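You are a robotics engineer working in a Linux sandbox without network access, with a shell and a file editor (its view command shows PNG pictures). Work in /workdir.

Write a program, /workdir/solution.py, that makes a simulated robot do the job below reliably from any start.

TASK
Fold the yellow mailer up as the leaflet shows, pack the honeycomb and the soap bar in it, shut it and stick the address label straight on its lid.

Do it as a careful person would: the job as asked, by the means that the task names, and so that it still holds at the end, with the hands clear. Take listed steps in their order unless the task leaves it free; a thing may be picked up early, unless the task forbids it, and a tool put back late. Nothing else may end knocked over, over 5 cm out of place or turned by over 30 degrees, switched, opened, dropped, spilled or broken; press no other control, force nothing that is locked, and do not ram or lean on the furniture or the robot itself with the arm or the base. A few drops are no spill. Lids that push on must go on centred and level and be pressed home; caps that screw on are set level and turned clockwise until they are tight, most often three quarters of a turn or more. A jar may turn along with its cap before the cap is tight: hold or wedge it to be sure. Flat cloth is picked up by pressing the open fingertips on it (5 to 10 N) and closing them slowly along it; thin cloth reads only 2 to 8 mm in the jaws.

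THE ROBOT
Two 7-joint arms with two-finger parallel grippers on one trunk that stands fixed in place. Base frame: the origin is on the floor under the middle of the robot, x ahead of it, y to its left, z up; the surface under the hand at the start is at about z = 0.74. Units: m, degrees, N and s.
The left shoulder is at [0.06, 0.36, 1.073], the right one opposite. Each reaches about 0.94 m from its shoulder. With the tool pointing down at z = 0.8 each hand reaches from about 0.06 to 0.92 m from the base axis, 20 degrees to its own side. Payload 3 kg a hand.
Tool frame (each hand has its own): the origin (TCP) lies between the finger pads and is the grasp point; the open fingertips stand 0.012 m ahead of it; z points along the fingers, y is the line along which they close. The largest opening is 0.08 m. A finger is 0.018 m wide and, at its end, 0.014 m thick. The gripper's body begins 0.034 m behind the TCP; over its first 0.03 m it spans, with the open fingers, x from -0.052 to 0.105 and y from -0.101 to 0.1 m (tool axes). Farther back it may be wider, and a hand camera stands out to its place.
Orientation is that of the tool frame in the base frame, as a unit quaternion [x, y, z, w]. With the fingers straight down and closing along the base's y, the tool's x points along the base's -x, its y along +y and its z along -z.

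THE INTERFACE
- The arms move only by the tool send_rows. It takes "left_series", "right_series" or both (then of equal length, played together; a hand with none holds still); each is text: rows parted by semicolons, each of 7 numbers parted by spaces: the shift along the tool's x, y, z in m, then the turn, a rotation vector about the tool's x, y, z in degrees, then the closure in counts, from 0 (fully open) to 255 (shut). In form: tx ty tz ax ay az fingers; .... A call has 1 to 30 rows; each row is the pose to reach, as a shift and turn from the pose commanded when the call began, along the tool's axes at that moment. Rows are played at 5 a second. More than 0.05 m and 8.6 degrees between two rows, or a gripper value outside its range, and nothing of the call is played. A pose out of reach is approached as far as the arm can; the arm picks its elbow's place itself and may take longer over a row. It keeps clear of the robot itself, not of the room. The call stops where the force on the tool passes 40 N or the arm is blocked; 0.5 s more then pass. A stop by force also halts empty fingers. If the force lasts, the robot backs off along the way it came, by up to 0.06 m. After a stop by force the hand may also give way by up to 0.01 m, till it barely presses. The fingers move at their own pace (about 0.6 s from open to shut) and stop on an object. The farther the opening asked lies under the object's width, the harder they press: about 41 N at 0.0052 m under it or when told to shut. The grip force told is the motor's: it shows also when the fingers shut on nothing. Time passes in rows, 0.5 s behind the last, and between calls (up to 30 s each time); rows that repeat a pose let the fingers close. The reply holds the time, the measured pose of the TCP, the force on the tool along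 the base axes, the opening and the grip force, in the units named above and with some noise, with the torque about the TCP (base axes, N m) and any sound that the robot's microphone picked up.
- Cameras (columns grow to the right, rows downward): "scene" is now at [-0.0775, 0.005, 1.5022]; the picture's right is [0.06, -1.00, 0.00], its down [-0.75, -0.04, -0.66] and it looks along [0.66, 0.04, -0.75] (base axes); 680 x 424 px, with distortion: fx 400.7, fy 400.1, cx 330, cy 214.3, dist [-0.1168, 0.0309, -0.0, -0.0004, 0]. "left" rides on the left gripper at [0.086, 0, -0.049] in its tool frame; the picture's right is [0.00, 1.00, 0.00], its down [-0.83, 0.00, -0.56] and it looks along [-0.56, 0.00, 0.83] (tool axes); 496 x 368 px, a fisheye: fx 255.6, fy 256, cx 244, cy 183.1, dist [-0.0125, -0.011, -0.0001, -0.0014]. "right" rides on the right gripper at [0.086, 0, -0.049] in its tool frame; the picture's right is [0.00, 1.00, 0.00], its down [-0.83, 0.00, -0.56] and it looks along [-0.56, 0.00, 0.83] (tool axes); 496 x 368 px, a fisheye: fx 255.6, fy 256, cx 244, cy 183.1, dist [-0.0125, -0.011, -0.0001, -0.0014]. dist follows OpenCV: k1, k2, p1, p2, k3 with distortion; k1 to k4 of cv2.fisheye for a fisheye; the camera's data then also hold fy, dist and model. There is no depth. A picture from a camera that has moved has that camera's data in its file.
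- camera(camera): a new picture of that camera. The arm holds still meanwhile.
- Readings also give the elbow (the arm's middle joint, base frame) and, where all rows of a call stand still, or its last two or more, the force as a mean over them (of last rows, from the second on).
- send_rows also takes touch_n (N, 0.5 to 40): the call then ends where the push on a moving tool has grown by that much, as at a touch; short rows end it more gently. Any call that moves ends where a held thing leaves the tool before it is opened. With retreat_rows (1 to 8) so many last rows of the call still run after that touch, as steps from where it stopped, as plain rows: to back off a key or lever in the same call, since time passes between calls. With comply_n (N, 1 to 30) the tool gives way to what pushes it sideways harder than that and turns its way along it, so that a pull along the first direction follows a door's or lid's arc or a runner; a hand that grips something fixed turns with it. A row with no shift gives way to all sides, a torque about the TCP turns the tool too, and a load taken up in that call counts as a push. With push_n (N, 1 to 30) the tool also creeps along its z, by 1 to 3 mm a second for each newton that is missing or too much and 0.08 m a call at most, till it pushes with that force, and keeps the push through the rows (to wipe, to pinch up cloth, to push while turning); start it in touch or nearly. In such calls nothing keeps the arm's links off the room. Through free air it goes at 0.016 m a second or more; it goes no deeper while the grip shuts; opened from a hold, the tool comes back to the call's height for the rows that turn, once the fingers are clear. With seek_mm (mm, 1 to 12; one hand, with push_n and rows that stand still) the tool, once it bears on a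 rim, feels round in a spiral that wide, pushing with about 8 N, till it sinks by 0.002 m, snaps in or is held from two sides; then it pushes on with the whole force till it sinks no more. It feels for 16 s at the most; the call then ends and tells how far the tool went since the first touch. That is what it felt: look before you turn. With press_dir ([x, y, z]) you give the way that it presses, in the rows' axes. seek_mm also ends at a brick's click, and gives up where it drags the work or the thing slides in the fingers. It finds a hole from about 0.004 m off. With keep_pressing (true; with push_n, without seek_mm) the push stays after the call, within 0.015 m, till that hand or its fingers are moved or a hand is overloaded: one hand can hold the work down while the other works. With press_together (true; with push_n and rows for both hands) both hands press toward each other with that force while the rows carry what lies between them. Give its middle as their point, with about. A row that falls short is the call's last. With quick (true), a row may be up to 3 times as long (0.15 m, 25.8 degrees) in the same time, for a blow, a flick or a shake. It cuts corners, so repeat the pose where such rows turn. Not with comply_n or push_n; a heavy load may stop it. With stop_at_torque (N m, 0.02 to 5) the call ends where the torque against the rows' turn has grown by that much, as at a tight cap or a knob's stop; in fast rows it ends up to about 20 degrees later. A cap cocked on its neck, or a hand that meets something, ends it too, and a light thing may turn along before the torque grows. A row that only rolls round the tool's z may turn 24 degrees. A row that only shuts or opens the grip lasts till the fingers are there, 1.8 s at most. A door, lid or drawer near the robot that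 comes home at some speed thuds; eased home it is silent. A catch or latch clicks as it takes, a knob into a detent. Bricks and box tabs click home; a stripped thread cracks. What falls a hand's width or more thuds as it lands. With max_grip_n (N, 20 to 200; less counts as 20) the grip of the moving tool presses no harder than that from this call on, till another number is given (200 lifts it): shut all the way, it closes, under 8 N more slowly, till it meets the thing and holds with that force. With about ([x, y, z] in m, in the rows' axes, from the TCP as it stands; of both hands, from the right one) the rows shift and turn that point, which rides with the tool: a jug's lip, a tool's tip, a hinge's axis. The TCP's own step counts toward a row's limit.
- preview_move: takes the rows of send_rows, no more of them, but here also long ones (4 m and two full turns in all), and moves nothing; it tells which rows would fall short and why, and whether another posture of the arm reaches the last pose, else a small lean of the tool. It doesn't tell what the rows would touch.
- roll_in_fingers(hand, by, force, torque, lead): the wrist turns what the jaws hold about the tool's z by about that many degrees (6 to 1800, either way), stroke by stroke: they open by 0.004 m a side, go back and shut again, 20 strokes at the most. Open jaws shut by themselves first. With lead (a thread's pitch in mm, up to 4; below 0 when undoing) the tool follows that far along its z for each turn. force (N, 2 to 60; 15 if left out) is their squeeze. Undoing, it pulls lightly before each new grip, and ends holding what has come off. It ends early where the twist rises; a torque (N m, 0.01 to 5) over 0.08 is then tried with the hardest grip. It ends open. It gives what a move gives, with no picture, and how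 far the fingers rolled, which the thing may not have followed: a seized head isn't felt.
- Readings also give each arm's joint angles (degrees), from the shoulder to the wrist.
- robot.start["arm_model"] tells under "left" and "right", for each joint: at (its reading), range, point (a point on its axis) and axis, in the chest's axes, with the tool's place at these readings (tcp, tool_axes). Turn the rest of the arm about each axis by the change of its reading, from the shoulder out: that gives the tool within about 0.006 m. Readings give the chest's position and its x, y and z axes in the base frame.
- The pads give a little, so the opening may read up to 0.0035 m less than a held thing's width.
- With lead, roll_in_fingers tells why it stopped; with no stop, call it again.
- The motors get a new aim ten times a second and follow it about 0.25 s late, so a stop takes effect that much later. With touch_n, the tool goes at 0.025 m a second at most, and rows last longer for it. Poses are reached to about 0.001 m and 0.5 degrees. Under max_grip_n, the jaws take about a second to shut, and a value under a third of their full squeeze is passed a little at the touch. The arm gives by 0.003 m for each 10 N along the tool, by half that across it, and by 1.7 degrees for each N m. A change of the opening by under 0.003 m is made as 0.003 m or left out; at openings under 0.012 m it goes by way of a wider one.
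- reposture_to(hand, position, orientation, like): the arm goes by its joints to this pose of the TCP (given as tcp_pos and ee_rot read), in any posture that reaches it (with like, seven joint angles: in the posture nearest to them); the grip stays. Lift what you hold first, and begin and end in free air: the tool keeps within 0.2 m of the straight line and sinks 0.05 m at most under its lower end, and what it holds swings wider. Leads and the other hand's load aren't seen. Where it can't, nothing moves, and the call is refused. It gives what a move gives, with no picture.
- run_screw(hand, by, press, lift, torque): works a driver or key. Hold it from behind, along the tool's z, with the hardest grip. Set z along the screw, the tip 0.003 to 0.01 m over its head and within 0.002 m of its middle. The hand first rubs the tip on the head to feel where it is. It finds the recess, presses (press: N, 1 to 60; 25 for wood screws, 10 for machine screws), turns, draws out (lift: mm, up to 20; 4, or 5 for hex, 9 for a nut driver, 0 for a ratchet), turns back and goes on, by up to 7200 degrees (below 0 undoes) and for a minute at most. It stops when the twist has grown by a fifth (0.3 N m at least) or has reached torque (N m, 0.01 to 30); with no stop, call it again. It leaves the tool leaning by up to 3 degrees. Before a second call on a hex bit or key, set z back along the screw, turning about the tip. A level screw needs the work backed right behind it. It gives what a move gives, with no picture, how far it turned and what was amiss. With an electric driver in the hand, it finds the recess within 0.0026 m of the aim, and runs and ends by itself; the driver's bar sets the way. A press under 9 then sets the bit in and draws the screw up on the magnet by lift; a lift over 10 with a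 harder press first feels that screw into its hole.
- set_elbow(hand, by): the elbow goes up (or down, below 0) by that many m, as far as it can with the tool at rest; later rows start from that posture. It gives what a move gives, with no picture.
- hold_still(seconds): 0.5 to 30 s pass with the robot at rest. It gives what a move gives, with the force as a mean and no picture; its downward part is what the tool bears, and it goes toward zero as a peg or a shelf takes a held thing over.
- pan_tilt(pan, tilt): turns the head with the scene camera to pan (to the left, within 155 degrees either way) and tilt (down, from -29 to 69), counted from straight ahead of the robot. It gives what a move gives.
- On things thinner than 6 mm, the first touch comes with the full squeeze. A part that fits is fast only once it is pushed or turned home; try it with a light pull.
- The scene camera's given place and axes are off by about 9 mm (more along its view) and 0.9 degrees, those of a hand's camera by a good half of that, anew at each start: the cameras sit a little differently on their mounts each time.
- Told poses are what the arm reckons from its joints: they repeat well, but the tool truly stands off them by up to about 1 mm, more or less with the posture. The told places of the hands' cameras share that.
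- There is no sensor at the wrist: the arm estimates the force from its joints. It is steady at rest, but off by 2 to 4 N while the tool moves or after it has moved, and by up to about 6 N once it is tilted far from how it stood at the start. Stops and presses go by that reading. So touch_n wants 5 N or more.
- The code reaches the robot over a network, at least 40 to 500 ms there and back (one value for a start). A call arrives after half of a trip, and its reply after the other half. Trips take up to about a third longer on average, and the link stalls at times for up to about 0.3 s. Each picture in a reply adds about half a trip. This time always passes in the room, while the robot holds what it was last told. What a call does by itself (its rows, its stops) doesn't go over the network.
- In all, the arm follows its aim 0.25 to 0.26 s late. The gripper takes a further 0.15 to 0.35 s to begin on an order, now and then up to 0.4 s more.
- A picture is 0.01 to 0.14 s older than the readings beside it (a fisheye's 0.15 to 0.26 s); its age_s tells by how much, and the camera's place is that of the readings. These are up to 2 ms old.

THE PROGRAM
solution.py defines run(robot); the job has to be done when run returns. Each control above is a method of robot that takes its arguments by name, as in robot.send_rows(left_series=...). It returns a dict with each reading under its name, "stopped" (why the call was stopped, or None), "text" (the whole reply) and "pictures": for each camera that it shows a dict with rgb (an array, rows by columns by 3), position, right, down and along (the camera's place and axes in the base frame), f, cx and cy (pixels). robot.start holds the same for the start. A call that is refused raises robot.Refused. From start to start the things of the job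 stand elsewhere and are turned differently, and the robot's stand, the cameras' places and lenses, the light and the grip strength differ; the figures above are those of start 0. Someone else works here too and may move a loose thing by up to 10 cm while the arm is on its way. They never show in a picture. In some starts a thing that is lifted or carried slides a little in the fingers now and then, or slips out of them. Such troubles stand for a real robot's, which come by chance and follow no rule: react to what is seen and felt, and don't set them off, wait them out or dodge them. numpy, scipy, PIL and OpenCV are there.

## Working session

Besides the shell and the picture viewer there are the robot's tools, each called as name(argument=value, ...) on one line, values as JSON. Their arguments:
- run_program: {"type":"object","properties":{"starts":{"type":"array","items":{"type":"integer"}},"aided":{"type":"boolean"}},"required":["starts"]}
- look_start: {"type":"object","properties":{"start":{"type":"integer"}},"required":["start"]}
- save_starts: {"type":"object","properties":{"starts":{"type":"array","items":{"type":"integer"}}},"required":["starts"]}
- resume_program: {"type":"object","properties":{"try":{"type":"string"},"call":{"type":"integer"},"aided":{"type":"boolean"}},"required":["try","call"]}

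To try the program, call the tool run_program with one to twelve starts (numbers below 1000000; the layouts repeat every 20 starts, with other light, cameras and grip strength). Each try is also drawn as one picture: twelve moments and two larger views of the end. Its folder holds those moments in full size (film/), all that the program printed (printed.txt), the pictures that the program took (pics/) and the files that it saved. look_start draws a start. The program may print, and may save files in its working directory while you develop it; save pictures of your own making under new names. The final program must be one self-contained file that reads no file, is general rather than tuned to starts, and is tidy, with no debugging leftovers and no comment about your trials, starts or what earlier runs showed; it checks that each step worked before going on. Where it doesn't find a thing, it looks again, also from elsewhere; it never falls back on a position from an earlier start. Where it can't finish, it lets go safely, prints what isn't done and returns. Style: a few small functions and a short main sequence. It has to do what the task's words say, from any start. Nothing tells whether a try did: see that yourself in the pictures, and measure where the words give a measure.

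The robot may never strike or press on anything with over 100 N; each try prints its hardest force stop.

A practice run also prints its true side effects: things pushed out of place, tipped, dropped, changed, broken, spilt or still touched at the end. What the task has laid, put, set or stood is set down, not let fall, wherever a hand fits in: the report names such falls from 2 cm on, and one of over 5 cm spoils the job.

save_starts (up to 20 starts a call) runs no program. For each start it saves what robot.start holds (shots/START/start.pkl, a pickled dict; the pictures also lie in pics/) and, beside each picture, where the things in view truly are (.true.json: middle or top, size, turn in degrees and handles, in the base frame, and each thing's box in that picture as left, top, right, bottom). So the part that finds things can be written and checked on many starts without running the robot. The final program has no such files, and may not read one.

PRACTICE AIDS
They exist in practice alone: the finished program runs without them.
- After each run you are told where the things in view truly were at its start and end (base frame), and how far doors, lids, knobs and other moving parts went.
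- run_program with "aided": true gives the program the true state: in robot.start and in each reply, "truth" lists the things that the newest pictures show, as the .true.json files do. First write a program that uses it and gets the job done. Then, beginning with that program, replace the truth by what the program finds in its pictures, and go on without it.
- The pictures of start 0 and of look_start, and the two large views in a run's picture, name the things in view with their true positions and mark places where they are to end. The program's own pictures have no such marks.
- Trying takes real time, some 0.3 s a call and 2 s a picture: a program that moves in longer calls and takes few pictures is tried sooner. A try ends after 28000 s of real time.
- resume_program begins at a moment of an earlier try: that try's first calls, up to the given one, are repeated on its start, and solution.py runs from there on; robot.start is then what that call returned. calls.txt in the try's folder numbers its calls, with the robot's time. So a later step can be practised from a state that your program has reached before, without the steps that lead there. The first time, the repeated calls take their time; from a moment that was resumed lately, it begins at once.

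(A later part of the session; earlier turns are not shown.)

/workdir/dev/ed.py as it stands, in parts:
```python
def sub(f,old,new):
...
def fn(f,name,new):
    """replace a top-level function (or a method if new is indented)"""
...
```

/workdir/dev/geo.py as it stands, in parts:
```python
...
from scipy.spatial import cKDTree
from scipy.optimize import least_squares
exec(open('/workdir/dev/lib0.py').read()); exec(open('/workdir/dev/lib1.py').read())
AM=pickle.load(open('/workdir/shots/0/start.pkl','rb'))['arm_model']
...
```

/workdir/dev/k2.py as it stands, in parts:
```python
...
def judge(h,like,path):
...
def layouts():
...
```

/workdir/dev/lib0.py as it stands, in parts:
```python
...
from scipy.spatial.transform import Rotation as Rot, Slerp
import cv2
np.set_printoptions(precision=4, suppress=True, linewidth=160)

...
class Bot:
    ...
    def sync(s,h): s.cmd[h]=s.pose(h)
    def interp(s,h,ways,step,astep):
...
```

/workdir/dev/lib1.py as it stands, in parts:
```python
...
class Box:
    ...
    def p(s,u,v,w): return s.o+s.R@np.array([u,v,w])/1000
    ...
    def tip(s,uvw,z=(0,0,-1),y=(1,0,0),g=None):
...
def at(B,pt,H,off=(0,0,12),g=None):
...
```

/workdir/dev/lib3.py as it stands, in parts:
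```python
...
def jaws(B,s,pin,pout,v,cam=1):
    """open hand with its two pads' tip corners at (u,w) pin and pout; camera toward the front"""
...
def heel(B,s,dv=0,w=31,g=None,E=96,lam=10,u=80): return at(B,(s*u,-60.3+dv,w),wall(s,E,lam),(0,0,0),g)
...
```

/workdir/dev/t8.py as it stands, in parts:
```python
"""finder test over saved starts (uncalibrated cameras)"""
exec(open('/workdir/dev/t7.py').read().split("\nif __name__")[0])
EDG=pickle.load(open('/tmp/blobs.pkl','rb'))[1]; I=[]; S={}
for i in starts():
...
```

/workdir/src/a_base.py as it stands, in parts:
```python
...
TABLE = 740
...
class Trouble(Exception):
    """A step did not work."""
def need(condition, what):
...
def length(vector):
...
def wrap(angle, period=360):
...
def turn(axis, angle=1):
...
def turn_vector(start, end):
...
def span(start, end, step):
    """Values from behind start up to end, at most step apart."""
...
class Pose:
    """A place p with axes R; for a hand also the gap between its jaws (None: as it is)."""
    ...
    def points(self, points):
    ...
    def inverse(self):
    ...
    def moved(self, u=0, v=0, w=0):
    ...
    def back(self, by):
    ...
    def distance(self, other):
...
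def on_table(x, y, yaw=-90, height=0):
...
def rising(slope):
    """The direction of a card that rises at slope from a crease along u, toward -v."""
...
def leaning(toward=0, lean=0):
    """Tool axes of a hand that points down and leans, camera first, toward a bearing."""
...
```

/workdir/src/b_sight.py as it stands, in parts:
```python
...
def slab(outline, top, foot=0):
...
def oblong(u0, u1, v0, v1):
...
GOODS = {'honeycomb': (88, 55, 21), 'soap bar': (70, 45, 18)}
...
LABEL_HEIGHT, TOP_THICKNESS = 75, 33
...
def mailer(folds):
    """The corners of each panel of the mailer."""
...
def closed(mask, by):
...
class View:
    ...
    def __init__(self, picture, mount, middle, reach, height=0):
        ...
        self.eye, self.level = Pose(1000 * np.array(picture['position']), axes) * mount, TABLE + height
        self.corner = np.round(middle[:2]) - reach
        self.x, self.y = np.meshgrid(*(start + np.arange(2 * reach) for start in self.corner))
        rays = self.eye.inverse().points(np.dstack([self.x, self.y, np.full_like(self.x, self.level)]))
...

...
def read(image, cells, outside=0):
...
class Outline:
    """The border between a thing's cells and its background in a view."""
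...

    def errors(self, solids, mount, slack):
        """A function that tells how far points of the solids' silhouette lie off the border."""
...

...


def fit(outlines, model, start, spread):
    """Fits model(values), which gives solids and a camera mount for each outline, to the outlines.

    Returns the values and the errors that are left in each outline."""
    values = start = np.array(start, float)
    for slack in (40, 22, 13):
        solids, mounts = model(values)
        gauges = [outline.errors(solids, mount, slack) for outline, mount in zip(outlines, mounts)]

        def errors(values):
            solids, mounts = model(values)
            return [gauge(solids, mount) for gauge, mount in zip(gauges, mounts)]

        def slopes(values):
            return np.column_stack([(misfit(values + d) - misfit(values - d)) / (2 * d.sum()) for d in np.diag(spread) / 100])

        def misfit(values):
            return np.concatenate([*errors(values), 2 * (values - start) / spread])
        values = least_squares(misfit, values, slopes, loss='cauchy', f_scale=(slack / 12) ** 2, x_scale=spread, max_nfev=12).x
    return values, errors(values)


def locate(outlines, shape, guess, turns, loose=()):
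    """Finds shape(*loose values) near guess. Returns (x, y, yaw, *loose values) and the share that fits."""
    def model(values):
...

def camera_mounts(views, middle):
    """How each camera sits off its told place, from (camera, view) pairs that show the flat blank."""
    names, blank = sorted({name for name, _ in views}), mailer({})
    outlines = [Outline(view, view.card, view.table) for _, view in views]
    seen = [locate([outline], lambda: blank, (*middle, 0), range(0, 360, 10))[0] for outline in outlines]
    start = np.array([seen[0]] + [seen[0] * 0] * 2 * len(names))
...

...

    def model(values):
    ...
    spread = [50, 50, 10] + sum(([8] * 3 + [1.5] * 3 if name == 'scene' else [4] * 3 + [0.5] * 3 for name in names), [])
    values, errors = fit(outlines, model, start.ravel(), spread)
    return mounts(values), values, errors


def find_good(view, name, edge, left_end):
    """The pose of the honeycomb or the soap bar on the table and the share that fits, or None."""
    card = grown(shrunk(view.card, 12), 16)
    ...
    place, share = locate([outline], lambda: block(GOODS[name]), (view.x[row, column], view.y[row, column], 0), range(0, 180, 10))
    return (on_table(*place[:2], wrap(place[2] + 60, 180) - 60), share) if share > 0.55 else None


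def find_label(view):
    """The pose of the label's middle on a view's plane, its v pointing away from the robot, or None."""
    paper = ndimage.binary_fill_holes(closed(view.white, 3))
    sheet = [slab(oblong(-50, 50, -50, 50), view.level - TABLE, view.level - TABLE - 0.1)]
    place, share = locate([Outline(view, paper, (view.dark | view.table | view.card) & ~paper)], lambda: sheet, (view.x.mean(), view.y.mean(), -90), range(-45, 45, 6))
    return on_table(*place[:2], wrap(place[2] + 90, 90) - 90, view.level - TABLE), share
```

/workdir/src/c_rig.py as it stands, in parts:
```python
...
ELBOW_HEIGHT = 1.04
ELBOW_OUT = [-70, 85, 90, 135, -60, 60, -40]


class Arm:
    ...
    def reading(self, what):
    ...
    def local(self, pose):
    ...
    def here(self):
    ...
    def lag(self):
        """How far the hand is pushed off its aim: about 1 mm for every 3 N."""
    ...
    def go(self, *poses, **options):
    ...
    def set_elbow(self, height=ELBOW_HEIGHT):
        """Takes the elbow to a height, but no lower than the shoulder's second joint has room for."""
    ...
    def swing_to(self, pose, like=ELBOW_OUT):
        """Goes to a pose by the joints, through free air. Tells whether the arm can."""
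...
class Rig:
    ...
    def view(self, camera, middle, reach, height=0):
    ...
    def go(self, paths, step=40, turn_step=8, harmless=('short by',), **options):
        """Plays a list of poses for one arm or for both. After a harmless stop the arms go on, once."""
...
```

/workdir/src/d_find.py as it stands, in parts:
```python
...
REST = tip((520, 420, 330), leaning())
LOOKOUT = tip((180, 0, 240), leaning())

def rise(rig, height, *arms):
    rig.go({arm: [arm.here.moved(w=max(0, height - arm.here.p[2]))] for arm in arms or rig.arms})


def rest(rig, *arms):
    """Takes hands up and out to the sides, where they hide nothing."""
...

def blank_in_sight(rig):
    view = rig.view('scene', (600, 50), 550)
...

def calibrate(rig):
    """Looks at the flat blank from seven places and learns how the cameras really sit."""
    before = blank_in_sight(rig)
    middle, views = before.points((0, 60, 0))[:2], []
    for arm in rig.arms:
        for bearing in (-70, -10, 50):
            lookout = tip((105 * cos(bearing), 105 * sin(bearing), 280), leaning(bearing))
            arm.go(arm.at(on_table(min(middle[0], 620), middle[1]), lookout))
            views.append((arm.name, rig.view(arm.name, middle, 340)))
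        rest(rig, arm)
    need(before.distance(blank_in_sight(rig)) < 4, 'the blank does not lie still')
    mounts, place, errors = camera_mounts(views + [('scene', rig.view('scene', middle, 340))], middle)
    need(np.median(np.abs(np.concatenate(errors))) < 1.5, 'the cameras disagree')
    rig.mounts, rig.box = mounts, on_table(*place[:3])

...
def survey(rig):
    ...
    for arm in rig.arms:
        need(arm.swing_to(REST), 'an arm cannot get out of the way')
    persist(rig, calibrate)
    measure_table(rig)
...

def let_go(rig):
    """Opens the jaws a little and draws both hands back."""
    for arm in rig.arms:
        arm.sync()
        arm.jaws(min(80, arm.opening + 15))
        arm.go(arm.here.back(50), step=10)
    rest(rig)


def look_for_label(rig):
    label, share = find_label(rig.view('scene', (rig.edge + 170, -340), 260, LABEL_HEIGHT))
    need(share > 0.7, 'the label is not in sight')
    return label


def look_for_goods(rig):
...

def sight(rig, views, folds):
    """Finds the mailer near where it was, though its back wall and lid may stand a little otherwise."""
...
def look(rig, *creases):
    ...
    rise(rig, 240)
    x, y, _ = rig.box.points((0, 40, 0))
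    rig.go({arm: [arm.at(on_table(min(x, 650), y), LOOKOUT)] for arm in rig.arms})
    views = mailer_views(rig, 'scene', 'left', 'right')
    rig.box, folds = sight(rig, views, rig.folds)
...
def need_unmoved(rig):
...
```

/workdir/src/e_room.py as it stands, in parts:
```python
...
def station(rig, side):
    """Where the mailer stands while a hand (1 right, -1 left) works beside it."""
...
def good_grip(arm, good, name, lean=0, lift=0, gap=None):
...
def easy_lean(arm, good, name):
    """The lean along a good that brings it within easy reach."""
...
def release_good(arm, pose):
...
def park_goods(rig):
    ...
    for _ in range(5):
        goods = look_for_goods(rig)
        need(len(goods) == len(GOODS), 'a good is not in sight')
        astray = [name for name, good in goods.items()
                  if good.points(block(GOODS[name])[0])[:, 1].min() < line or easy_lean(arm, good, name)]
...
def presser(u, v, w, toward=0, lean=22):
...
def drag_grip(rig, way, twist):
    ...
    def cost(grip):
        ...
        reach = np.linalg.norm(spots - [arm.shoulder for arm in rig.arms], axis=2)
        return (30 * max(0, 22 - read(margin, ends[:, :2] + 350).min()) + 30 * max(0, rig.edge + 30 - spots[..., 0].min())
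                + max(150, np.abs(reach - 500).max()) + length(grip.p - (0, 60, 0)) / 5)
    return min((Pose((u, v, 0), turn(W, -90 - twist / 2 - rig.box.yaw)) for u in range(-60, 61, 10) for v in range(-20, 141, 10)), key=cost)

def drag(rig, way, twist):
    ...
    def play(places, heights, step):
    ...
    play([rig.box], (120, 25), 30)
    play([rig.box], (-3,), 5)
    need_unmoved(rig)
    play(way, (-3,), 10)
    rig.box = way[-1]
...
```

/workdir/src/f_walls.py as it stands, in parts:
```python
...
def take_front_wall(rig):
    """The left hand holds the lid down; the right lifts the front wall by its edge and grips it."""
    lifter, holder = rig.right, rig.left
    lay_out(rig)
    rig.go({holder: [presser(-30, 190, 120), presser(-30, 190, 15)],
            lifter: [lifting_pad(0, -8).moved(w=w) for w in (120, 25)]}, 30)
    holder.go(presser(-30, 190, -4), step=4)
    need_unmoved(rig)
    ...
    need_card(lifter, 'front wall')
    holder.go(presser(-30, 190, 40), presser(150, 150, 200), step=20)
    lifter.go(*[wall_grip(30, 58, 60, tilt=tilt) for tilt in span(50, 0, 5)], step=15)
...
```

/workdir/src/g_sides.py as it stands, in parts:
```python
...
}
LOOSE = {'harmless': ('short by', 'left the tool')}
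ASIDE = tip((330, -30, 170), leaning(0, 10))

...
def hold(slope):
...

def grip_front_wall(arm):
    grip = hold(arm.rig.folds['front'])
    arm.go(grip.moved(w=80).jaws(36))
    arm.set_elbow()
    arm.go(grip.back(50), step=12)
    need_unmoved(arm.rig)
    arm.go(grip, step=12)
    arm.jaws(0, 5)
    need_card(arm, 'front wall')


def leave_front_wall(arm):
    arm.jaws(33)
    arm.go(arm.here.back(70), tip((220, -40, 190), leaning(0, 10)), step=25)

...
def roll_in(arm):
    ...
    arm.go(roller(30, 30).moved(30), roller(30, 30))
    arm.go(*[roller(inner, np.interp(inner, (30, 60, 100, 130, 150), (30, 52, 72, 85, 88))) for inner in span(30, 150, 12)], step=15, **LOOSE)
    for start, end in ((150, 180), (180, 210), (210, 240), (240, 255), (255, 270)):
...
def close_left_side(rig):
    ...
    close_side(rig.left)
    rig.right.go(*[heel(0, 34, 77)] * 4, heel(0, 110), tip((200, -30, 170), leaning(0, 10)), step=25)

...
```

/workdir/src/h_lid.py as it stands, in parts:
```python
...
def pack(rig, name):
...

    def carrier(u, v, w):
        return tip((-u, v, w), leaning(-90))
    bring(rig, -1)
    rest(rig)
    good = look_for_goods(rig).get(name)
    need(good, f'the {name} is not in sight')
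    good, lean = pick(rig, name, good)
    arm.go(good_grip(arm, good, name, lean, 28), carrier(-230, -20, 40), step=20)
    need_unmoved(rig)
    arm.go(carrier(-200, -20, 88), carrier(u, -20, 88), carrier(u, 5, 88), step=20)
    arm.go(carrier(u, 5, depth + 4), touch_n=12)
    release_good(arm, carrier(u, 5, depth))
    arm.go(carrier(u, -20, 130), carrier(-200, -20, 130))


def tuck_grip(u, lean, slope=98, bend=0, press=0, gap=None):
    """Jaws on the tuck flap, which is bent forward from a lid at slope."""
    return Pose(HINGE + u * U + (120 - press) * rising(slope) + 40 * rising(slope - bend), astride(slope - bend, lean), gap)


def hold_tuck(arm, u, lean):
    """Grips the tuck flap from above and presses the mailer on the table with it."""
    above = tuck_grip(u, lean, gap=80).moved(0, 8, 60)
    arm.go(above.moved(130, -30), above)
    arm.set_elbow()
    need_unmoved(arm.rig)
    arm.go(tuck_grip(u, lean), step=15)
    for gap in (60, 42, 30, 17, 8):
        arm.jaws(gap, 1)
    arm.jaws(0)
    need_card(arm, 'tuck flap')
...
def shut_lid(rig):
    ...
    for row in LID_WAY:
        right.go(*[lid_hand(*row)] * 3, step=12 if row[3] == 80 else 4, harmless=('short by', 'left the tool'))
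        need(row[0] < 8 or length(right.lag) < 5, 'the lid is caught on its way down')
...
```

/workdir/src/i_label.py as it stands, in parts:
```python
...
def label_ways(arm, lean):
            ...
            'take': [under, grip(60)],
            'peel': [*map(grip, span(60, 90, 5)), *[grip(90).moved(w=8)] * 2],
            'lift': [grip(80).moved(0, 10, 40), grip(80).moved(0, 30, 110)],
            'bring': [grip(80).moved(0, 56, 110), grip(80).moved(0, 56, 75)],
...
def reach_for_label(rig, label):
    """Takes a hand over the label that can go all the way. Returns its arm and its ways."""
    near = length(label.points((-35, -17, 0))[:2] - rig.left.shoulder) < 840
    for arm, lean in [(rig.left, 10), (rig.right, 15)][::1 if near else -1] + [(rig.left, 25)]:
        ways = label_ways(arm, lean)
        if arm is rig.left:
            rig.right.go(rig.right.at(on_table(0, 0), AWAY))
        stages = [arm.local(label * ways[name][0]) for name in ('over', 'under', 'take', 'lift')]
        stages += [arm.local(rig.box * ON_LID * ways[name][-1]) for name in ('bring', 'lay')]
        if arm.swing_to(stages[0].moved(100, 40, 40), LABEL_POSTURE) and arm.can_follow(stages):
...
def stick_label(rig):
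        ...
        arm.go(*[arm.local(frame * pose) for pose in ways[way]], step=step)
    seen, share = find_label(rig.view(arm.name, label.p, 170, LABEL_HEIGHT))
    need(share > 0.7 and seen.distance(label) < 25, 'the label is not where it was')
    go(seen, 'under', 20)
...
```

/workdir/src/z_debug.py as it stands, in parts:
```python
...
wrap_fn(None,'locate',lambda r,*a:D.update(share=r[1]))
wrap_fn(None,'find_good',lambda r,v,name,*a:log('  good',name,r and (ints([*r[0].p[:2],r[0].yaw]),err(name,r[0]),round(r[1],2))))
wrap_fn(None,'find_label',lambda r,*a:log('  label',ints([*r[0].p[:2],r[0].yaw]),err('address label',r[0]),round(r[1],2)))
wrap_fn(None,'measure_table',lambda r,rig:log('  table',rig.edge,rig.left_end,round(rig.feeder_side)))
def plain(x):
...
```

```bash
cd /workdir && for r in 067 068 069; do for d in runs/${r}_*; do echo == $d; cut -c1-150 $d/printed.txt | head -42; done; done
```

```text
== runs/067_start0
corner [-1. -3.  4.] [ 5. -6. 11.] 0.0 [0.501, -0.269, 0.826] [0.814, 0.839] 0 -104.0 [0.533, -0.276, 0.777]  
up3 [-1. -2.  2.] [ 0. -5.  4.] 0.0 [0.501, -0.269, 0.827] [0.814, 0.839] 0 -104.0 [0.533, -0.276, 0.777]  
up6 [-2. -2. -1.] [-1. -2. -2.] 0.0 [0.501, -0.269, 0.827] [0.814, 0.84] 0 -104.0 [0.533, -0.276, 0.777]  
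up10 [-1. -2. -4.] [ -2.   0. -10.] 0.0002 [0.501, -0.27, 0.828] [0.814, 0.841] 0 -104.0 [0.533, -0.276, 0.778]  
up15 [-1.  1. -4.] [  1.   4. -12.] 0.0 [0.504, -0.272, 0.832] [0.817, 0.847] 3 -103.0 [0.534, -0.277, 0.781]  
up25 [-0.  0. -0.] [ 3.  2. -0.] 0.0 [0.502, -0.273, 0.837] [0.815, 0.86] 20 -104.0 [0.532, -0.277, 0.777]  
up40 [-0.  1. -0.] [ 3.  1. -1.] 0.0 [0.499, -0.275, 0.845] [0.815, 0.875] 33 -105.0 [0.532, -0.277, 0.777]  
up70 [-1.  0. -0.] [1. 1. 0.] 0.0 [0.49, -0.275, 0.864] [0.819, 0.908] 57 -109.0 [0.532, -0.277, 0.777]  
== runs/068_start0
corner [-0. -2.  2.] [ 2. -6.  5.] 0.0004 [0.486, -0.291, 0.827] [0.814, 0.84] 0 -88.0 [0.519, -0.29, 0.777]   
up3 [-0. -2. -0.] [ 1. -4. -3.] 0.0006 [0.486, -0.291, 0.827] [0.814, 0.84] 0 -88.0 [0.519, -0.29, 0.777]   
up6 [-0. -1. -3.] [ -1.  -2. -11.] 0.0006 [0.486, -0.291, 0.827] [0.814, 0.84] 0 -88.0 [0.519, -0.29, 0.778]   
up9 [-0.  0. -4.] [ -1.   2. -14.] 0.0006 [0.487, -0.291, 0.829] [0.816, 0.843] 1 -88.0 [0.519, -0.29, 0.779]   
up12 [ 0.  1. -4.] [  1.   3. -15.] 0.0006 [0.487, -0.291, 0.831] [0.817, 0.846] 3 -89.0 [0.518, -0.291, 0.781]   
up16 [ 0.  0. -4.] [  1.   3. -16.] 0.0004 [0.488, -0.292, 0.834] [0.818, 0.849] 5 -89.0 [0.517, -0.291, 0.782]   
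up25 [ 1. -1. -1.] [  1.   2. -16.] 0.0004 [0.487, -0.293, 0.842] [0.822, 0.861] 12 -90.0 [0.511, -0.293, 0.789]   
hang [1. 0. 0.] [  1.  -2. -21.] 0.0006 [0.494, -0.302, 0.905] [0.86, 0.95] 52 -99.0 [0.484, -0.307, 0.856]   
over [1. 1. 1.] [  2.  -2. -21.] 0.0011 [0.548, 0.042, 0.894] [0.846, 0.941] 53 -98.0 [0.537, 0.035, 0.846]   
a70 [ 1.  1. 13.] [12. -5.  8.] 0.0011 [0.548, 0.041, 0.867] [0.819, 0.914] 53 -98.0 [0.538, 0.035, 0.819]   
a58 [0. 0. 0.] [  2.  -0. -14.] 0.0017 [0.547, 0.042, 0.867] [0.819, 0.914] 54 -99.0 [0.535, 0.036, 0.819] stopped in row 5 (right hand): the force on
a50 [0. 0. 0.] [  2.  -2. -12.] 0.0015 [0.541, 0.041, 0.866] [0.819, 0.913] 54 -99.0 [0.53, 0.036, 0.818] stopped in row 8 (right hand): the force on 
a40 [0. 0. 0.] [  3.  -2. -13.] 0.0017 [0.536, 0.041, 0.866] [0.819, 0.913] 54 -99.0 [0.525, 0.035, 0.818] stopped in row 8 (right hand): the force on
a25 [0. 0. 0.] [  3.  -2. -11.] 0.0017 [0.532, 0.041, 0.866] [0.82, 0.912] 53 -99.0 [0.522, 0.035, 0.818] stopped in row 7 (right hand): the force on 
a10 [0. 0. 0.] [  3.  -2. -10.] 0.0015 [0.526, 0.04, 0.866] [0.821, 0.911] 51 -99.0 [0.517, 0.035, 0.817] stopped in row 7 (right hand): the force on 
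a0 [0. 0. 0.] [ 4. -2. -8.] 0.0015 [0.524, 0.04, 0.865] [0.821, 0.91] 51 -100.0 [0.515, 0.035, 0.817] stopped in row 7 (right hand): the force on the 
open8 [0. 0. 0.] [ 8. -3.  2.] 0.0025 [0.528, 0.038, 0.865] [0.819, 0.911] 53 -101.0 [0.517, 0.034, 0.816] stopped in row 2 (right hand): the force on
away [0. 0. 0.] [ 3. -6.  2.] 0.0088 [0.478, 0.033, 0.851] [0.826, 0.875] 30 -101.0 [0.488, 0.031, 0.802] stopped in row 16 (right hand): the force on
end [ 1.  1. -1.] [ 3. -0. -0.] 0.0078 [0.397, 0.019, 0.815] [0.814, 0.816] 0 -95.0 [0.429, 0.016, 0.777]   
[0.5202 0.065  0.8055]
== runs/069_start0
36 grip [ 0. -2.  3.] [ 7. -7. 10.] 0.0 [0.814, 0.839] 0 [0.532, -0.276, 0.777] 0  
36 90 [-0.  1.  2.] [3. 1. 4.] 0.0 [0.814, 0.849] 0 [0.532, -0.276, 0.777] 0  
36 90+4 [-0.  1. -2.] [ 1.  0. -6.] 0.0 [0.814, 0.849] 0 [0.532, -0.276, 0.777] 0  
36 90+8 [-0.  0. -1.] [ 2.  1. -4.] 0.0 [0.814, 0.85] 0 [0.532, -0.276, 0.777] 0  
36 90 [-0.  1.  4.] [ 3.  0. 10.] 0.0 [0.814, 0.849] 0 [0.532, -0.276, 0.777] 0  
36 45 [-0.  0.  1.] [-1.  3.  4.] 0.0 [0.814, 0.839] 0 [0.532, -0.276, 0.777] 0  
36 open [ 0.  0. -0.] [2. 1. 2.] 0.0401 [0.814, 0.816] 0 [0.532, -0.276, 0.777] 0  
-36 grip [0. 1. 0.] [3. 4. 3.] 0.0002 [0.814, 0.839] 0 [0.532, -0.276, 0.777] 0  
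-36 90 [ 0. -0.  0.] [2. 0. 1.] 0.0002 [0.814, 0.849] 0 [0.532, -0.276, 0.777] 0  
-36 90+4 [ 0. -0. -0.] [ 2. -1. -1.] 0.0002 [0.814, 0.852] 4 [0.532, -0.276, 0.777] 0  
-36 90+8 [0. 0. 0.] [ 3. -1. -1.] 0.0002 [0.814, 0.856] 11 [0.532, -0.276, 0.777] 0  
-36 90 [0. 0. 1.] [ 3. -1.  3.] 0.0 [0.815, 0.849] 0 [0.532, -0.276, 0.777] 0  
-36 45 [-0. -0.  1.] [ 3. -1.  4.] 0.0 [0.815, 0.839] 0 [0.532, -0.276, 0.777] 0  
-36 open [ 1.  0. -0.] [ 2. -1.  1.] 0.0401 [0.815, 0.815] 0 [0.532, -0.276, 0.777] 0  
0 grip [0. 1. 0.] [2. 1. 2.] 0.0002 [0.815, 0.839] 0 [0.532, -0.276, 0.777] 0  
0 90 [-0.  0.  1.] [2. 3. 5.] 0.0002 [0.815, 0.849] 0 [0.532, -0.276, 0.777] 0  
0 90+4 [-0.  0. -3.] [-0.  1. -6.] 0.0002 [0.815, 0.849] 0 [0.532, -0.276, 0.777] 0  
0 90+8 [ 0.  1. -5.] [  0.   3. -12.] 0.0002 [0.816, 0.851] 1 [0.533, -0.276, 0.778] 1  
0 90 [0. 1. 2.] [ 3. -0.  6.] 0.0002 [0.815, 0.849] 0 [0.532, -0.276, 0.777] 0  
0 45 [-0. -0.  1.] [ 4. -0.  3.] 0.0002 [0.815, 0.839] 0 [0.532, -0.276, 0.777] 0  
0 open [-0.  1. -0.] [3. 0. 1.] 0.0401 [0.815, 0.816] 0 [0.532, -0.276, 0.777] 0  
```

```bash
cd /workdir && python3 - <<'E'
exec(open('dev/ed.py').read())
sub('a_base',"import cv2\n","from contextlib import suppress\n\nimport cv2\n")
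sub('a_base',"from scipy.optimize import least_squares\n","")
fn('b_sight','fit','''
def fit(outlines, model, start, spread):
    """Fits model(values), which gives solids and a camera mount for each outline, to the outlines.

    The values are expected within about spread of start. Returns them and the typical error that is left."""
    def errors(values):
        solids, mounts = model(values)
        return np.concatenate([gauge(solids, mount) for gauge, mount in zip(gauges, mounts)])
    values = start = np.array(start, float)
    for slack in (40, 22, 13):
        solids, mounts = model(values)
        gauges = [outline.gauge(solids, mount, slack) for outline, mount in zip(outlines, mounts)]
        for _ in range(8):
            error = errors(values)
            slopes = 50 * np.array([errors(values + nudge) - errors(values - nudge) for nudge in np.diag(spread) / 100])
            weighted = slopes / (1 + (error / (slack / 12) ** 2) ** 2) / 30
            values = values - spread * np.linalg.solve(weighted @ slopes.T + np.eye(len(values)),
                                                       weighted @ error + (values - start) / spread)
    return values, np.median(np.abs([*errors(values), np.inf]))
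''')
sub('b_sight',"    def errors(self, solids, mount, slack):","    def gauge(self, solids, mount, slack):")
sub('b_sight','''    values, errors = fit(outlines, model, start.ravel(), spread)
    return mounts(values), values, errors
''','''    values, error = fit(outlines, model, start.ravel(), spread)
    need(error < 1.5, 'the cameras disagree')
    return mounts(values), on_table(*values[:3])


def find_blank(view):
    """The pose of the flat blank, or None."""
    place, share = locate([Outline(view, view.card, view.table)], lambda: mailer({}), (*view.middle, 0), range(0, 360, 10))
    return on_table(*place) if share > 0.6 else None
''')
sub('b_sight',"        self.corner = np.round(middle[:2]) - reach\n","        self.middle, self.corner = middle[:2], np.round(middle[:2]) - reach\n")
sub('b_sight',"def camera_mounts(views, middle):\n    \"\"\"How each camera sits off its told place, from (camera, view) pairs that show the flat blank.\"\"\"","def camera_mounts(views):\n    \"\"\"How each camera sits off its told place, and where the flat blank lies, from (camera, view) pairs that show it.\"\"\"")
sub('b_sight',"(*middle, 0), range(0, 360, 10))[0]","(*outline.view.middle, 0), range(0, 360, 10))[0]")
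sub('b_sight',"on the table and the share that fits, or None","on the table, or None")
sub('b_sight',"return (on_table(*place[:2], wrap(place[2] + 60, 180) - 60), share) if share > 0.55 else None","return on_table(*place[:2], wrap(place[2] + 60, 180) - 60) if share > 0.55 else None")
fn('b_sight','find_label','''
def find_label(view):
    """The pose of the label's middle on a view's plane, its v pointing away from the robot, or None."""
    paper, height = ndimage.binary_fill_holes(closed(view.white, 3)), view.level - TABLE
    outline = Outline(view, paper, (view.dark | view.table | view.card) & ~paper)
    place, share = locate([outline], lambda: [slab(oblong(-50, 50, -50, 50), height, height - 0.1)], (*view.middle, -90), range(-45, 45, 6))
    return on_table(*place[:2], wrap(place[2] + 90, 90) - 90, height) if share > 0.7 else None
''')
fn('d_find','rise','''
def rise(rig, height, *arms):
    """Takes hands up, and forward as well if they are close to the trunk."""
    rig.go({arm: [arm.local(arm.aim.moved(max(0, 420 - arm.aim.p[0]), 0, max(0, height - arm.here.p[2])))] for arm in arms or rig.arms})
''')
fn('d_find','blank_in_sight','''
def swing_out(arm):
    """Takes an arm to its rest with the elbow out to the side."""
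    for detour in ((400, 500), (300, 580), (480, 380)):
        if arm.swing_to(arm.at(on_table(0, 0), REST)):
            return
        arm.go(arm.at(on_table(0, 0), tip((*detour, 360), leaning())))
    raise Trouble('an arm cannot get out of the way')


def within_reach(point, aside):
    return on_table(np.clip(point[0], 470, 620), np.clip(point[1], -aside, aside))


def seek(rig, what, find, middle, reach, height=0):
    """Looks for a thing with the head's camera and, failing that, with a hand's."""
    found = find(rig.view('scene', middle, reach, height))
    if not found:
        arm = rig.left if middle[1] > 0 else rig.right
        arm.go(arm.at(within_reach(middle, 330), tip((100, 0, 330), leaning())))
        found = find(rig.view(arm.name, middle, reach, height))
        rest(rig, arm)
    need(found, f'the {what} is not in sight')
    return found


def look_for_blank(rig):
    return seek(rig, 'flat blank', find_blank, (600, 50), 550)


def look_for_label(rig):
    return seek(rig, 'label', find_label, (rig.edge + 170, -340), 260, LABEL_HEIGHT)


def look_for_good(rig, name):
    return seek(rig, name, lambda view: find_good(view, name, rig.edge, rig.left_end), (rig.edge + 280, 300), 400, 15)
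''')
s=open('src/d_find.py').read()
i=s.index('def look_for_label(rig):\n    label, share'); j=s.index('def sight(')
open('src/d_find.py','w').write(s[:i]+s[j:])
fn('d_find','calibrate','''
def calibrate(rig):
    """Looks at the flat blank from nine places and learns how the cameras really sit."""
    before = look_for_blank(rig)
    middle, views = before.points((0, 60, 0)), []
    for arm in rig.arms:
        for u, v, bearing in ((200, -60, -10), (36, -90, -70), (30, 80, -10), (67, 70, 50)):
            arm.go(arm.at(within_reach(middle, 80), tip((u, v, 280), leaning(bearing))))
            views.append((arm.name, rig.view(arm.name, middle, 340)))
        rest(rig, arm)
    views.append(('scene', rig.view('scene', middle, 340)))
    need(before.distance(look_for_blank(rig)) < 4, 'the blank does not lie still')
    rig.mounts, rig.box = camera_mounts(views)
''')
sub('d_find',"        need(arm.swing_to(REST), 'an arm cannot get out of the way')\n","        swing_out(arm)\n")
fn('d_find','let_go','''
def let_go(rig):
    """Opens the jaws a little and draws both hands back."""
    for arm in rig.arms:
        with suppress(Trouble):
            arm.sync()
            arm.jaws(min(80, arm.opening + 15), **LOOSE)
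            arm.go(arm.here.back(50), step=10, max_grip_n=200, **LOOSE)
    for arm in rig.arms:
        with suppress(Trouble):
            rest(rig, arm)
        with suppress(Trouble):
            swing_out(arm)
''')
sub('g_sides',"LOOSE = {'harmless': ('short by', 'left the tool')}\n","")
sub('c_rig',"ELBOW_OUT = [-70, 85, 90, 135, -60, 60, -40]\n","ELBOW_OUT = [-70, 85, 90, 135, -60, 60, -40]\nLOOSE = {'harmless': ('short by', 'left the tool')}  # for moves in which card may come and go between the jaws\n")
sub('h_lid',"harmless=('short by', 'left the tool'))","**LOOSE)")
sub('d_find',"""    x, y, _ = rig.box.points((0, 40, 0))
    rig.go({arm: [arm.at(on_table(min(x, 650), y), LOOKOUT)] for arm in rig.arms})
""","""    rig.go({arm: [arm.at(within_reach(rig.box.points((0, 40, 0)), 250), LOOKOUT)] for arm in rig.arms})
""")
fn('e_room','pick','''
def holds(arm, name):
    return abs(arm.opening - GOODS[name][1]) < 6


def pick(rig, name, good):
    """The left hand takes a good by its sides. Returns where the good lay and how the hand leans."""
    arm = rig.left
    lean = easy_lean(arm, good, name)
    arm.go(good_grip(arm, good, name, lean, 200, 80))
    for lift in (100, 35):
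        arm.go(good_grip(arm, good, name, lean, lift), step=30)
        seen = find_good(rig.view('left', good.p, 170, 15), name, rig.edge, rig.left_end)
        need(seen and length(seen.p - good.p) < lift / 4, f'the {name} is not where it was')
        good = on_table(*seen.p[:2], good.yaw + wrap(seen.yaw - good.yaw, 180))
    arm.go(good_grip(arm, good, name, lean, 25), good_grip(arm, good, name, lean), touch_n=10)
    arm.jaws(0, 8, max_grip_n=20)
    need(holds(arm, name), f'the {name} is not in the jaws')
    return good, lean
''')
sub('e_room',"""        goods = look_for_goods(rig)
        need(len(goods) == len(GOODS), 'a good is not in sight')
""","""        goods = {name: look_for_good(rig, name) for name in GOODS}
""")
sub('e_room',"30 * max(0, rig.edge + 30 - spots[..., 0].min())\n                + max(150, np.abs(reach - 500).max())","30 * max(0, rig.edge + 30 - spots[..., 0].min())\n                + 2 * max(0, 360 - spots[..., 0].min()) + max(125, np.abs(reach - 525).max())")
sub('e_room',"for v in range(-20, 141, 10))","for v in range(-20, 201, 10))")
sub('e_room',"play([rig.box], (-3,), 5)","play([rig.box], (-1,), 5)")
sub('e_room',"play(way, (-3,), 10)","play(way, (-1,), 10)")
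sub('f_walls',"holds the lid down; the right","holds the back wall down; the right")
sub('f_walls',"[presser(-30, 190, 120), presser(-30, 190, 15)]","[presser(-30, 105, w, 45, 25) for w in (120, 15)]")
sub('f_walls',"presser(-30, 190, -4)","presser(-30, 105, -4, 45, 25)")
sub('f_walls',"holder.go(presser(-30, 190, 40), presser(150, 150, 200), step=20)","holder.go(presser(-10, 130, 40, 45, 25), presser(150, 150, 200), step=20)")
fn('g_sides','grip_front_wall','''
def grip_front_wall(arm):
    grip = hold(arm.rig.folds['front'])
    clear_of_lid = Pose(grip.p, hold(min(75, grip.slope)).R, 36)
    arm.go(clear_of_lid.moved(80, -30, 170), clear_of_lid.moved(w=80))
    arm.set_elbow()
    arm.go(clear_of_lid.back(50), step=12)
    need_unmoved(arm.rig)
    arm.go(grip.back(20), grip, step=12)
    arm.jaws(0, 5)
    need_card(arm, 'front wall')
''')
sub('g_sides',"arm.go(arm.here.back(70), tip((220, -40, 190), leaning(0, 10)), step=25)","arm.go(arm.here.back(45), arm.here.back(70).moved(v=-20), tip((220, -80, 190), leaning(0, 10)), step=25)")
sub('g_sides',"heel(0, 110), tip((200, -30, 170), leaning(0, 10))","heel(0, 90), tip((200, -80, 170), leaning(0, 10))")
fn('h_lid','pack','''
def carrier(u, v, w):
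    return tip((-u, v, w), leaning(-90))


def lies_inside(rig, name):
    rig.left.go(carrier(-200, -30, 150), carrier(0, -10, 150).jaws(80))
    seen = find_good(rig.view('left', rig.box.p, 220, 18), name, rig.edge, rig.left_end)
    rig.left.go(carrier(-200, -30, 150))
    return seen and np.all(np.abs(rig.box.inverse().points(seen.p)[:2]) < (65, 40))


def pack(rig, name):
    arm, (u, depth) = rig.left, PLACES[name]
    bring(rig, -1)
    rest(rig)
    good, lean = pick(rig, name, look_for_good(rig, name))
    try:
        arm.go(good_grip(arm, good, name, lean, 28), carrier(-230, -20, 40), step=20)
        need_unmoved(rig)
        arm.go(carrier(-200, -20, 95), carrier(u, -20, 95), carrier(u, 5, 95), step=20)
        arm.go(carrier(u, 5, depth + 4), touch_n=12)
    except Trouble:
        if holds(arm, name):
            arm.go(arm.here.moved(w=110 - arm.here.p[2]), carrier(-230, -20, 95), good_grip(arm, good, name, lean, 40), step=20)
            release_good(arm, good_grip(arm, good, name, lean))
        raise
    release_good(arm, carrier(u, 5, depth))
    lies_inside(rig, name)
''')
sub('i_label',"""    seen, share = find_label(rig.view(arm.name, label.p, 170, LABEL_HEIGHT))
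    need(share > 0.7 and seen.distance(label) < 25""","""    seen = find_label(rig.view(arm.name, label.p, 170, LABEL_HEIGHT))
    need(seen and seen.distance(label) < 25""")
sub('z_debug',"log('  good',name,r and (ints([*r[0].p[:2],r[0].yaw]),err(name,r[0]),round(r[1],2)))","log('  good',name,r and (ints([*r.p[:2],r.yaw]),err(name,r)),round(D['share'],2))")
sub('z_debug',"log('  label',ints([*r[0].p[:2],r[0].yaw]),err('address label',r[0]),round(r[1],2))","log('  label',r and (ints([*r.p[:2],r.yaw]),err('address label',r)),round(D['share'],2))")
sub('z_debug',"wrap_fn(None,'measure_table'","wrap_fn(None,'fit',lambda r,*a:D.update(left=r[1]))\nwrap_fn(None,'camera_mounts',lambda r,*a:log('  calib',err('yellow mailer',r[1]),'left %.2f'%D['left'],*[k[0]+'('+ints(m.p)+';'+ints(turn_vector(np.eye(3),m.R),1)+')' for k,m in r[0].items()]))\nwrap_fn(None,'measure_table'")
E
sed -i 's/e=(999,0,0) if not r else (length(r\[0\].p\[:2\]-c),wrap(r\[0\].yaw-t\[.yaw.\],180),r\[1\])/e=(999,0) if not r else (length(r.p[:2]-c),wrap(r.yaw-t["yaw"],180))/' dev/t8.py; cp /tmp/blobs.pkl dev/; sed -i 's#/tmp/blobs.pkl#/workdir/dev/blobs.pkl#' dev/t8.py; time python3 dev/t8.py
cat > dev/k3.py <<'E'
exec(open('/workdir/dev/k2.py').read())
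import types
TOP=float(sys.argv[1]) if (sys:=__import__('sys')).argv[1:] else 105
for i,T in layouts():
    t=T['address label']; L=on_table(t['centre'][0]*1000,t['centre'][1]*1000,t['yaw'],75); s='%2d %4.0f %4.0f %4.0f d%.0f'%(i,*L.p[:2],L.yaw,length(L.points((-35,-17,0))[:2]-(60,360)))
    for h,lean in (('left',10),('left',25),('right',15),('right',5)):
        side=1 if h=='right' else -1
        def grip(slope,out=20): return tip((-35,-16.7,0)+out*rising(slope),turn(U,90-slope)@turn(V,-lean)@leaning(0 if side>0 else 180))
        under=grip(60).moved(0,-4.3,-20)
        path=[L*p for p in (under.moved(0,-25,140),under.moved(v=-22),grip(60),grip(TOP).moved(w=8),grip(80).moved(0,30,110))]
        s+=' | %s%d %-18s'%(h[0],lean,judge(h,np.array(LABEL_POSTURE,float),path)[1])
    print(s)
E
python3 dev/k3.py 105
```

```text
2 scene soap bar [999   0]
13 scene honeycomb [ 16.   -34.27]
201 scene soap bar [999   0]
233 scene honeycomb [999   0]
246 scene soap bar [81.4   2.44]
254 left honeycomb [183.94  64.74]
('scene', 'honeycomb') 79 [[2.92, 5.07, 16.38, 35.96], [0.01, 0.21, 1.74, 4.52]]
('scene', 'soap bar') 77 [[4.06, 5.88, 17.74, 38.96], [0.05, 0.19, 1.0, 2.79]]
('left', 'honeycomb') 48 [[1.07, 1.56, 5.17, 12.1], [0.0, 0.01, 0.39, 2.54]]
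('left', 'soap bar') 70 [[0.73, 1.8, 5.94, 11.8], [0.01, 0.08, 0.56, 2.02]]
 0  500 -268 -104 d731 | l10 j2 24 ez1121       | l25 j2 22 ez1114       | r15 j6 11 ez1346       | r5 j6-33!99 ez1259   
 1  682 -403  -54 d949 | l10 --                 | l25 --                 | r15 j6 23 ez1211       | r5 j6 22 ez1193      
 2  599 -350  -78 d853 | l10 j2 14!51 ez1048    | l25 j2 10 ez1053       | r15 j4 23 ez1277       | r5 j6 23 ez1264      
 3  457 -348  -68 d775 | l10 j2 24 ez1118       | l25 j2 25 ez1124       | r15 --                 | r5 --                
 4  507 -296  -73 d755 | l10 j2 24 ez1124       | l25 j2 24 ez1123       | r15 j4  8 ez1321       | r5 j4  8 ez1293      
 5  639 -449  -69 d957 | l10 --                 | l25 --                 | r15 j6 23 ez1245       | r5 j6 22 ez1221      
 6  326 -258  -63 d639 | l10 j6 40 ez1205       | l25 j6 22 ez1218       | r15 --                 | r5 --                
 7  557 -382 -109 d859 | l10 j4  0!76 ez1015    | l25 j4  2!54 ez1029    | r15 j6 -0 ez1322       | r5 j6-33!116 ez1259  
 8  349 -254 -120 d645 | l10 j2 32 ez1169       | l25 j6 17 ez1155       | r15 j4 10 ez1367       | r5 j4  5 ez1352      
 9  436 -268 -119 d700 | l10 j2 27 ez1136       | l25 j6 19 ez1123       | r15 j4 18 ez1364       | r5 j4 13 ez1367      
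10  512 -283  -69 d748 | l10 j2 26 ez1131       | l25 j2 26 ez1131       | r15 j4  9 ez1318       | r5 j4  9 ez1284      
11  332 -375 -108 d746 | l10 j2 23 ez1116       | l25 j2 21 ez1110       | r15 --                 | r5 --                
12  474 -296  -65 d739 | l10 j2 28 ez1141       | l25 j2 29 ez1145       | r15 j4  1 ez1304       | r5 j4  1 ez1261      
13  493 -393  -73 d831 | l10 j4  1!4 ez1022     | l25 j2 17 ez1083       | r15 j4  3 ez1288       | r5 j4  4 ez1241      
14  473 -295  -98 d737 | l10 j2 24 ez1122       | l25 j2 22 ez1116       | r15 j6 11 ez1357       | r5 j6-33!86 ez1293   
15  531 -333  -59 d802 | l10 j2 21 ez1103       | l25 j2 23 ez1113       | r15 j4 10 ez1264       | r5 j4 11 ez1226      
16  454 -393  -84 d811 | l10 j2 15 ez1073       | l25 j2 17 ez1087       | r15 --                 | r5 --                
17  499 -347  -58 d797 | l10 j2 22 ez1109       | l25 j2 25 ez1120       | r15 j4  4 ez1251       | r5 j4  5 ez1216      
18  498 -377 -100 d820 | l10 j4  0!28 ez1020    | l25 j2 12 ez1065       | r15 j6  4 ez1351       | r5 j4  9 ez1313      
19  481 -283 -129 d742 | l10 j2 20 ez1096       | l25 j2 17 ez1089       | r15 j3 19 ez1338       | r5 j3 11 ez1349      
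real	0m40.057s
user	0m48.749s
sys	0m3.406s
```

```bash
cd /workdir && sed -i "s/('right',15),('right',5)/('right',20),('right',30)/; s/('left',10),('left',25)/('left',18),('left',30)/" dev/k3.py && python3 dev/k3.py 105 | grep -E "^ ?(1|2|5|7|13|18|8|6) " && python3 - <<'E'
exec(open('dev/ed.py').read())
sub('i_label',"'peel': [*map(grip, span(60, 90, 5)), *[grip(90).moved(w=8)] * 2],\n            'lift': [grip(80).moved(0, 10, 40),","'peel': [*map(grip, span(60, 105, 5)), *[grip(105).moved(w=8)] * 2],\n            'lift': [grip(95).moved(0, 5, 40),")
sub('i_label',"""    near = length(label.points((-35, -17, 0))[:2] - rig.left.shoulder) < 840
    for arm, lean in [(rig.left, 10), (rig.right, 15)][::1 if near else -1] + [(rig.left, 25)]:
""","""    reach = length(label.points((-35, -17, 0))[:2] - rig.left.shoulder)
    choices = [(rig.left, np.interp(reach, (750, 810), (10, 25))), (rig.right, 25)]
    for arm, lean in choices[::1 if reach < 840 else -1] + [(rig.left, 35), (rig.right, 15)]:
""")
sub('i_label',"""        stages = [arm.local(label * ways[name][0]) for name in ('over', 'under', 'take', 'lift')]
""","""        stages = [arm.local(label * ways[name][-1]) for name in ('over', 'under', 'peel', 'lift')]
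""")
E
cat > dev/x2.py <<'E'
def exp(rig):
    rig.box=station(rig,-1)
    rest(rig)
    label = look_for_label(rig)
    arm, ways = reach_for_label(rig, label)
    log('ARM',arm.name,ints(arm.reading('joint angles')))
    def go(frame, poses, step):
        arm.go(*[arm.local(frame * pose) for pose in poses], step=step); flush(); t=D['T']['address label']; log('   ',ints(arm.lag,1),t['foot_top_z'],t['tilt'],D['T']['label feeder']['tilt'])
    seen = find_label(rig.view(arm.name, label.p, 170, LABEL_HEIGHT))
    go(seen, ways['under'], 20)
    go(seen, ways['take'], 6)
    arm.jaws(0, 5)
    for p in ways['peel'][:-2]: go(seen,[p.moved(w=3)],4)
    go(seen, ways['peel'][-2:], 4)
    need(arm.lag[2] > -3, 'the label does not come off its feeder')
    go(seen, ways['lift'], 15)
def steps(): return [('s',survey),('exp',exp)]
E
python3 dev/build.py extra=dev/x2.py
```

```text
 1  682 -403  -54 d949 | l18 --                 | l30 --                 | r20 j6 24 ez1219       | r30 j6 25 ez1244      
 2  599 -350  -78 d853 | l18 j4  0!32 ez1025    | l30 j2 11 ez1057       | r20 j4 23 ez1282       | r30 j6 -1 ez1303      
 5  639 -449  -69 d957 | l18 --                 | l30 --                 | r20 j6 24 ez1260       | r30 j6 26 ez1279      
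 6  326 -258  -63 d639 | l18 j6 30 ez1212       | l30 j6 17 ez1222       | r20 --                 | r30 --                
 7  557 -382 -109 d859 | l18 j2 13!65 ez1061    | l30 j4  5!45 ez1045    | r20 j6  8 ez1326       | r30 j4 30 ez1264      
 8  349 -254 -120 d645 | l18 j6 26 ez1162       | l30 j6 11 ez1145       | r20 j4 13 ez1373       | r30 j4 18 ez1363      
13  493 -393  -73 d831 | l18 j2 16 ez1080       | l30 j2 17 ez1082       | r20 j4  3 ez1308       | r30 j4  2 ez1322      
18  498 -377 -100 d820 | l18 j4  0!22 ez1026    | l30 j2 12 ez1065       | r20 j6 10 ez1354       | r30 j4 16 ez1345      
```

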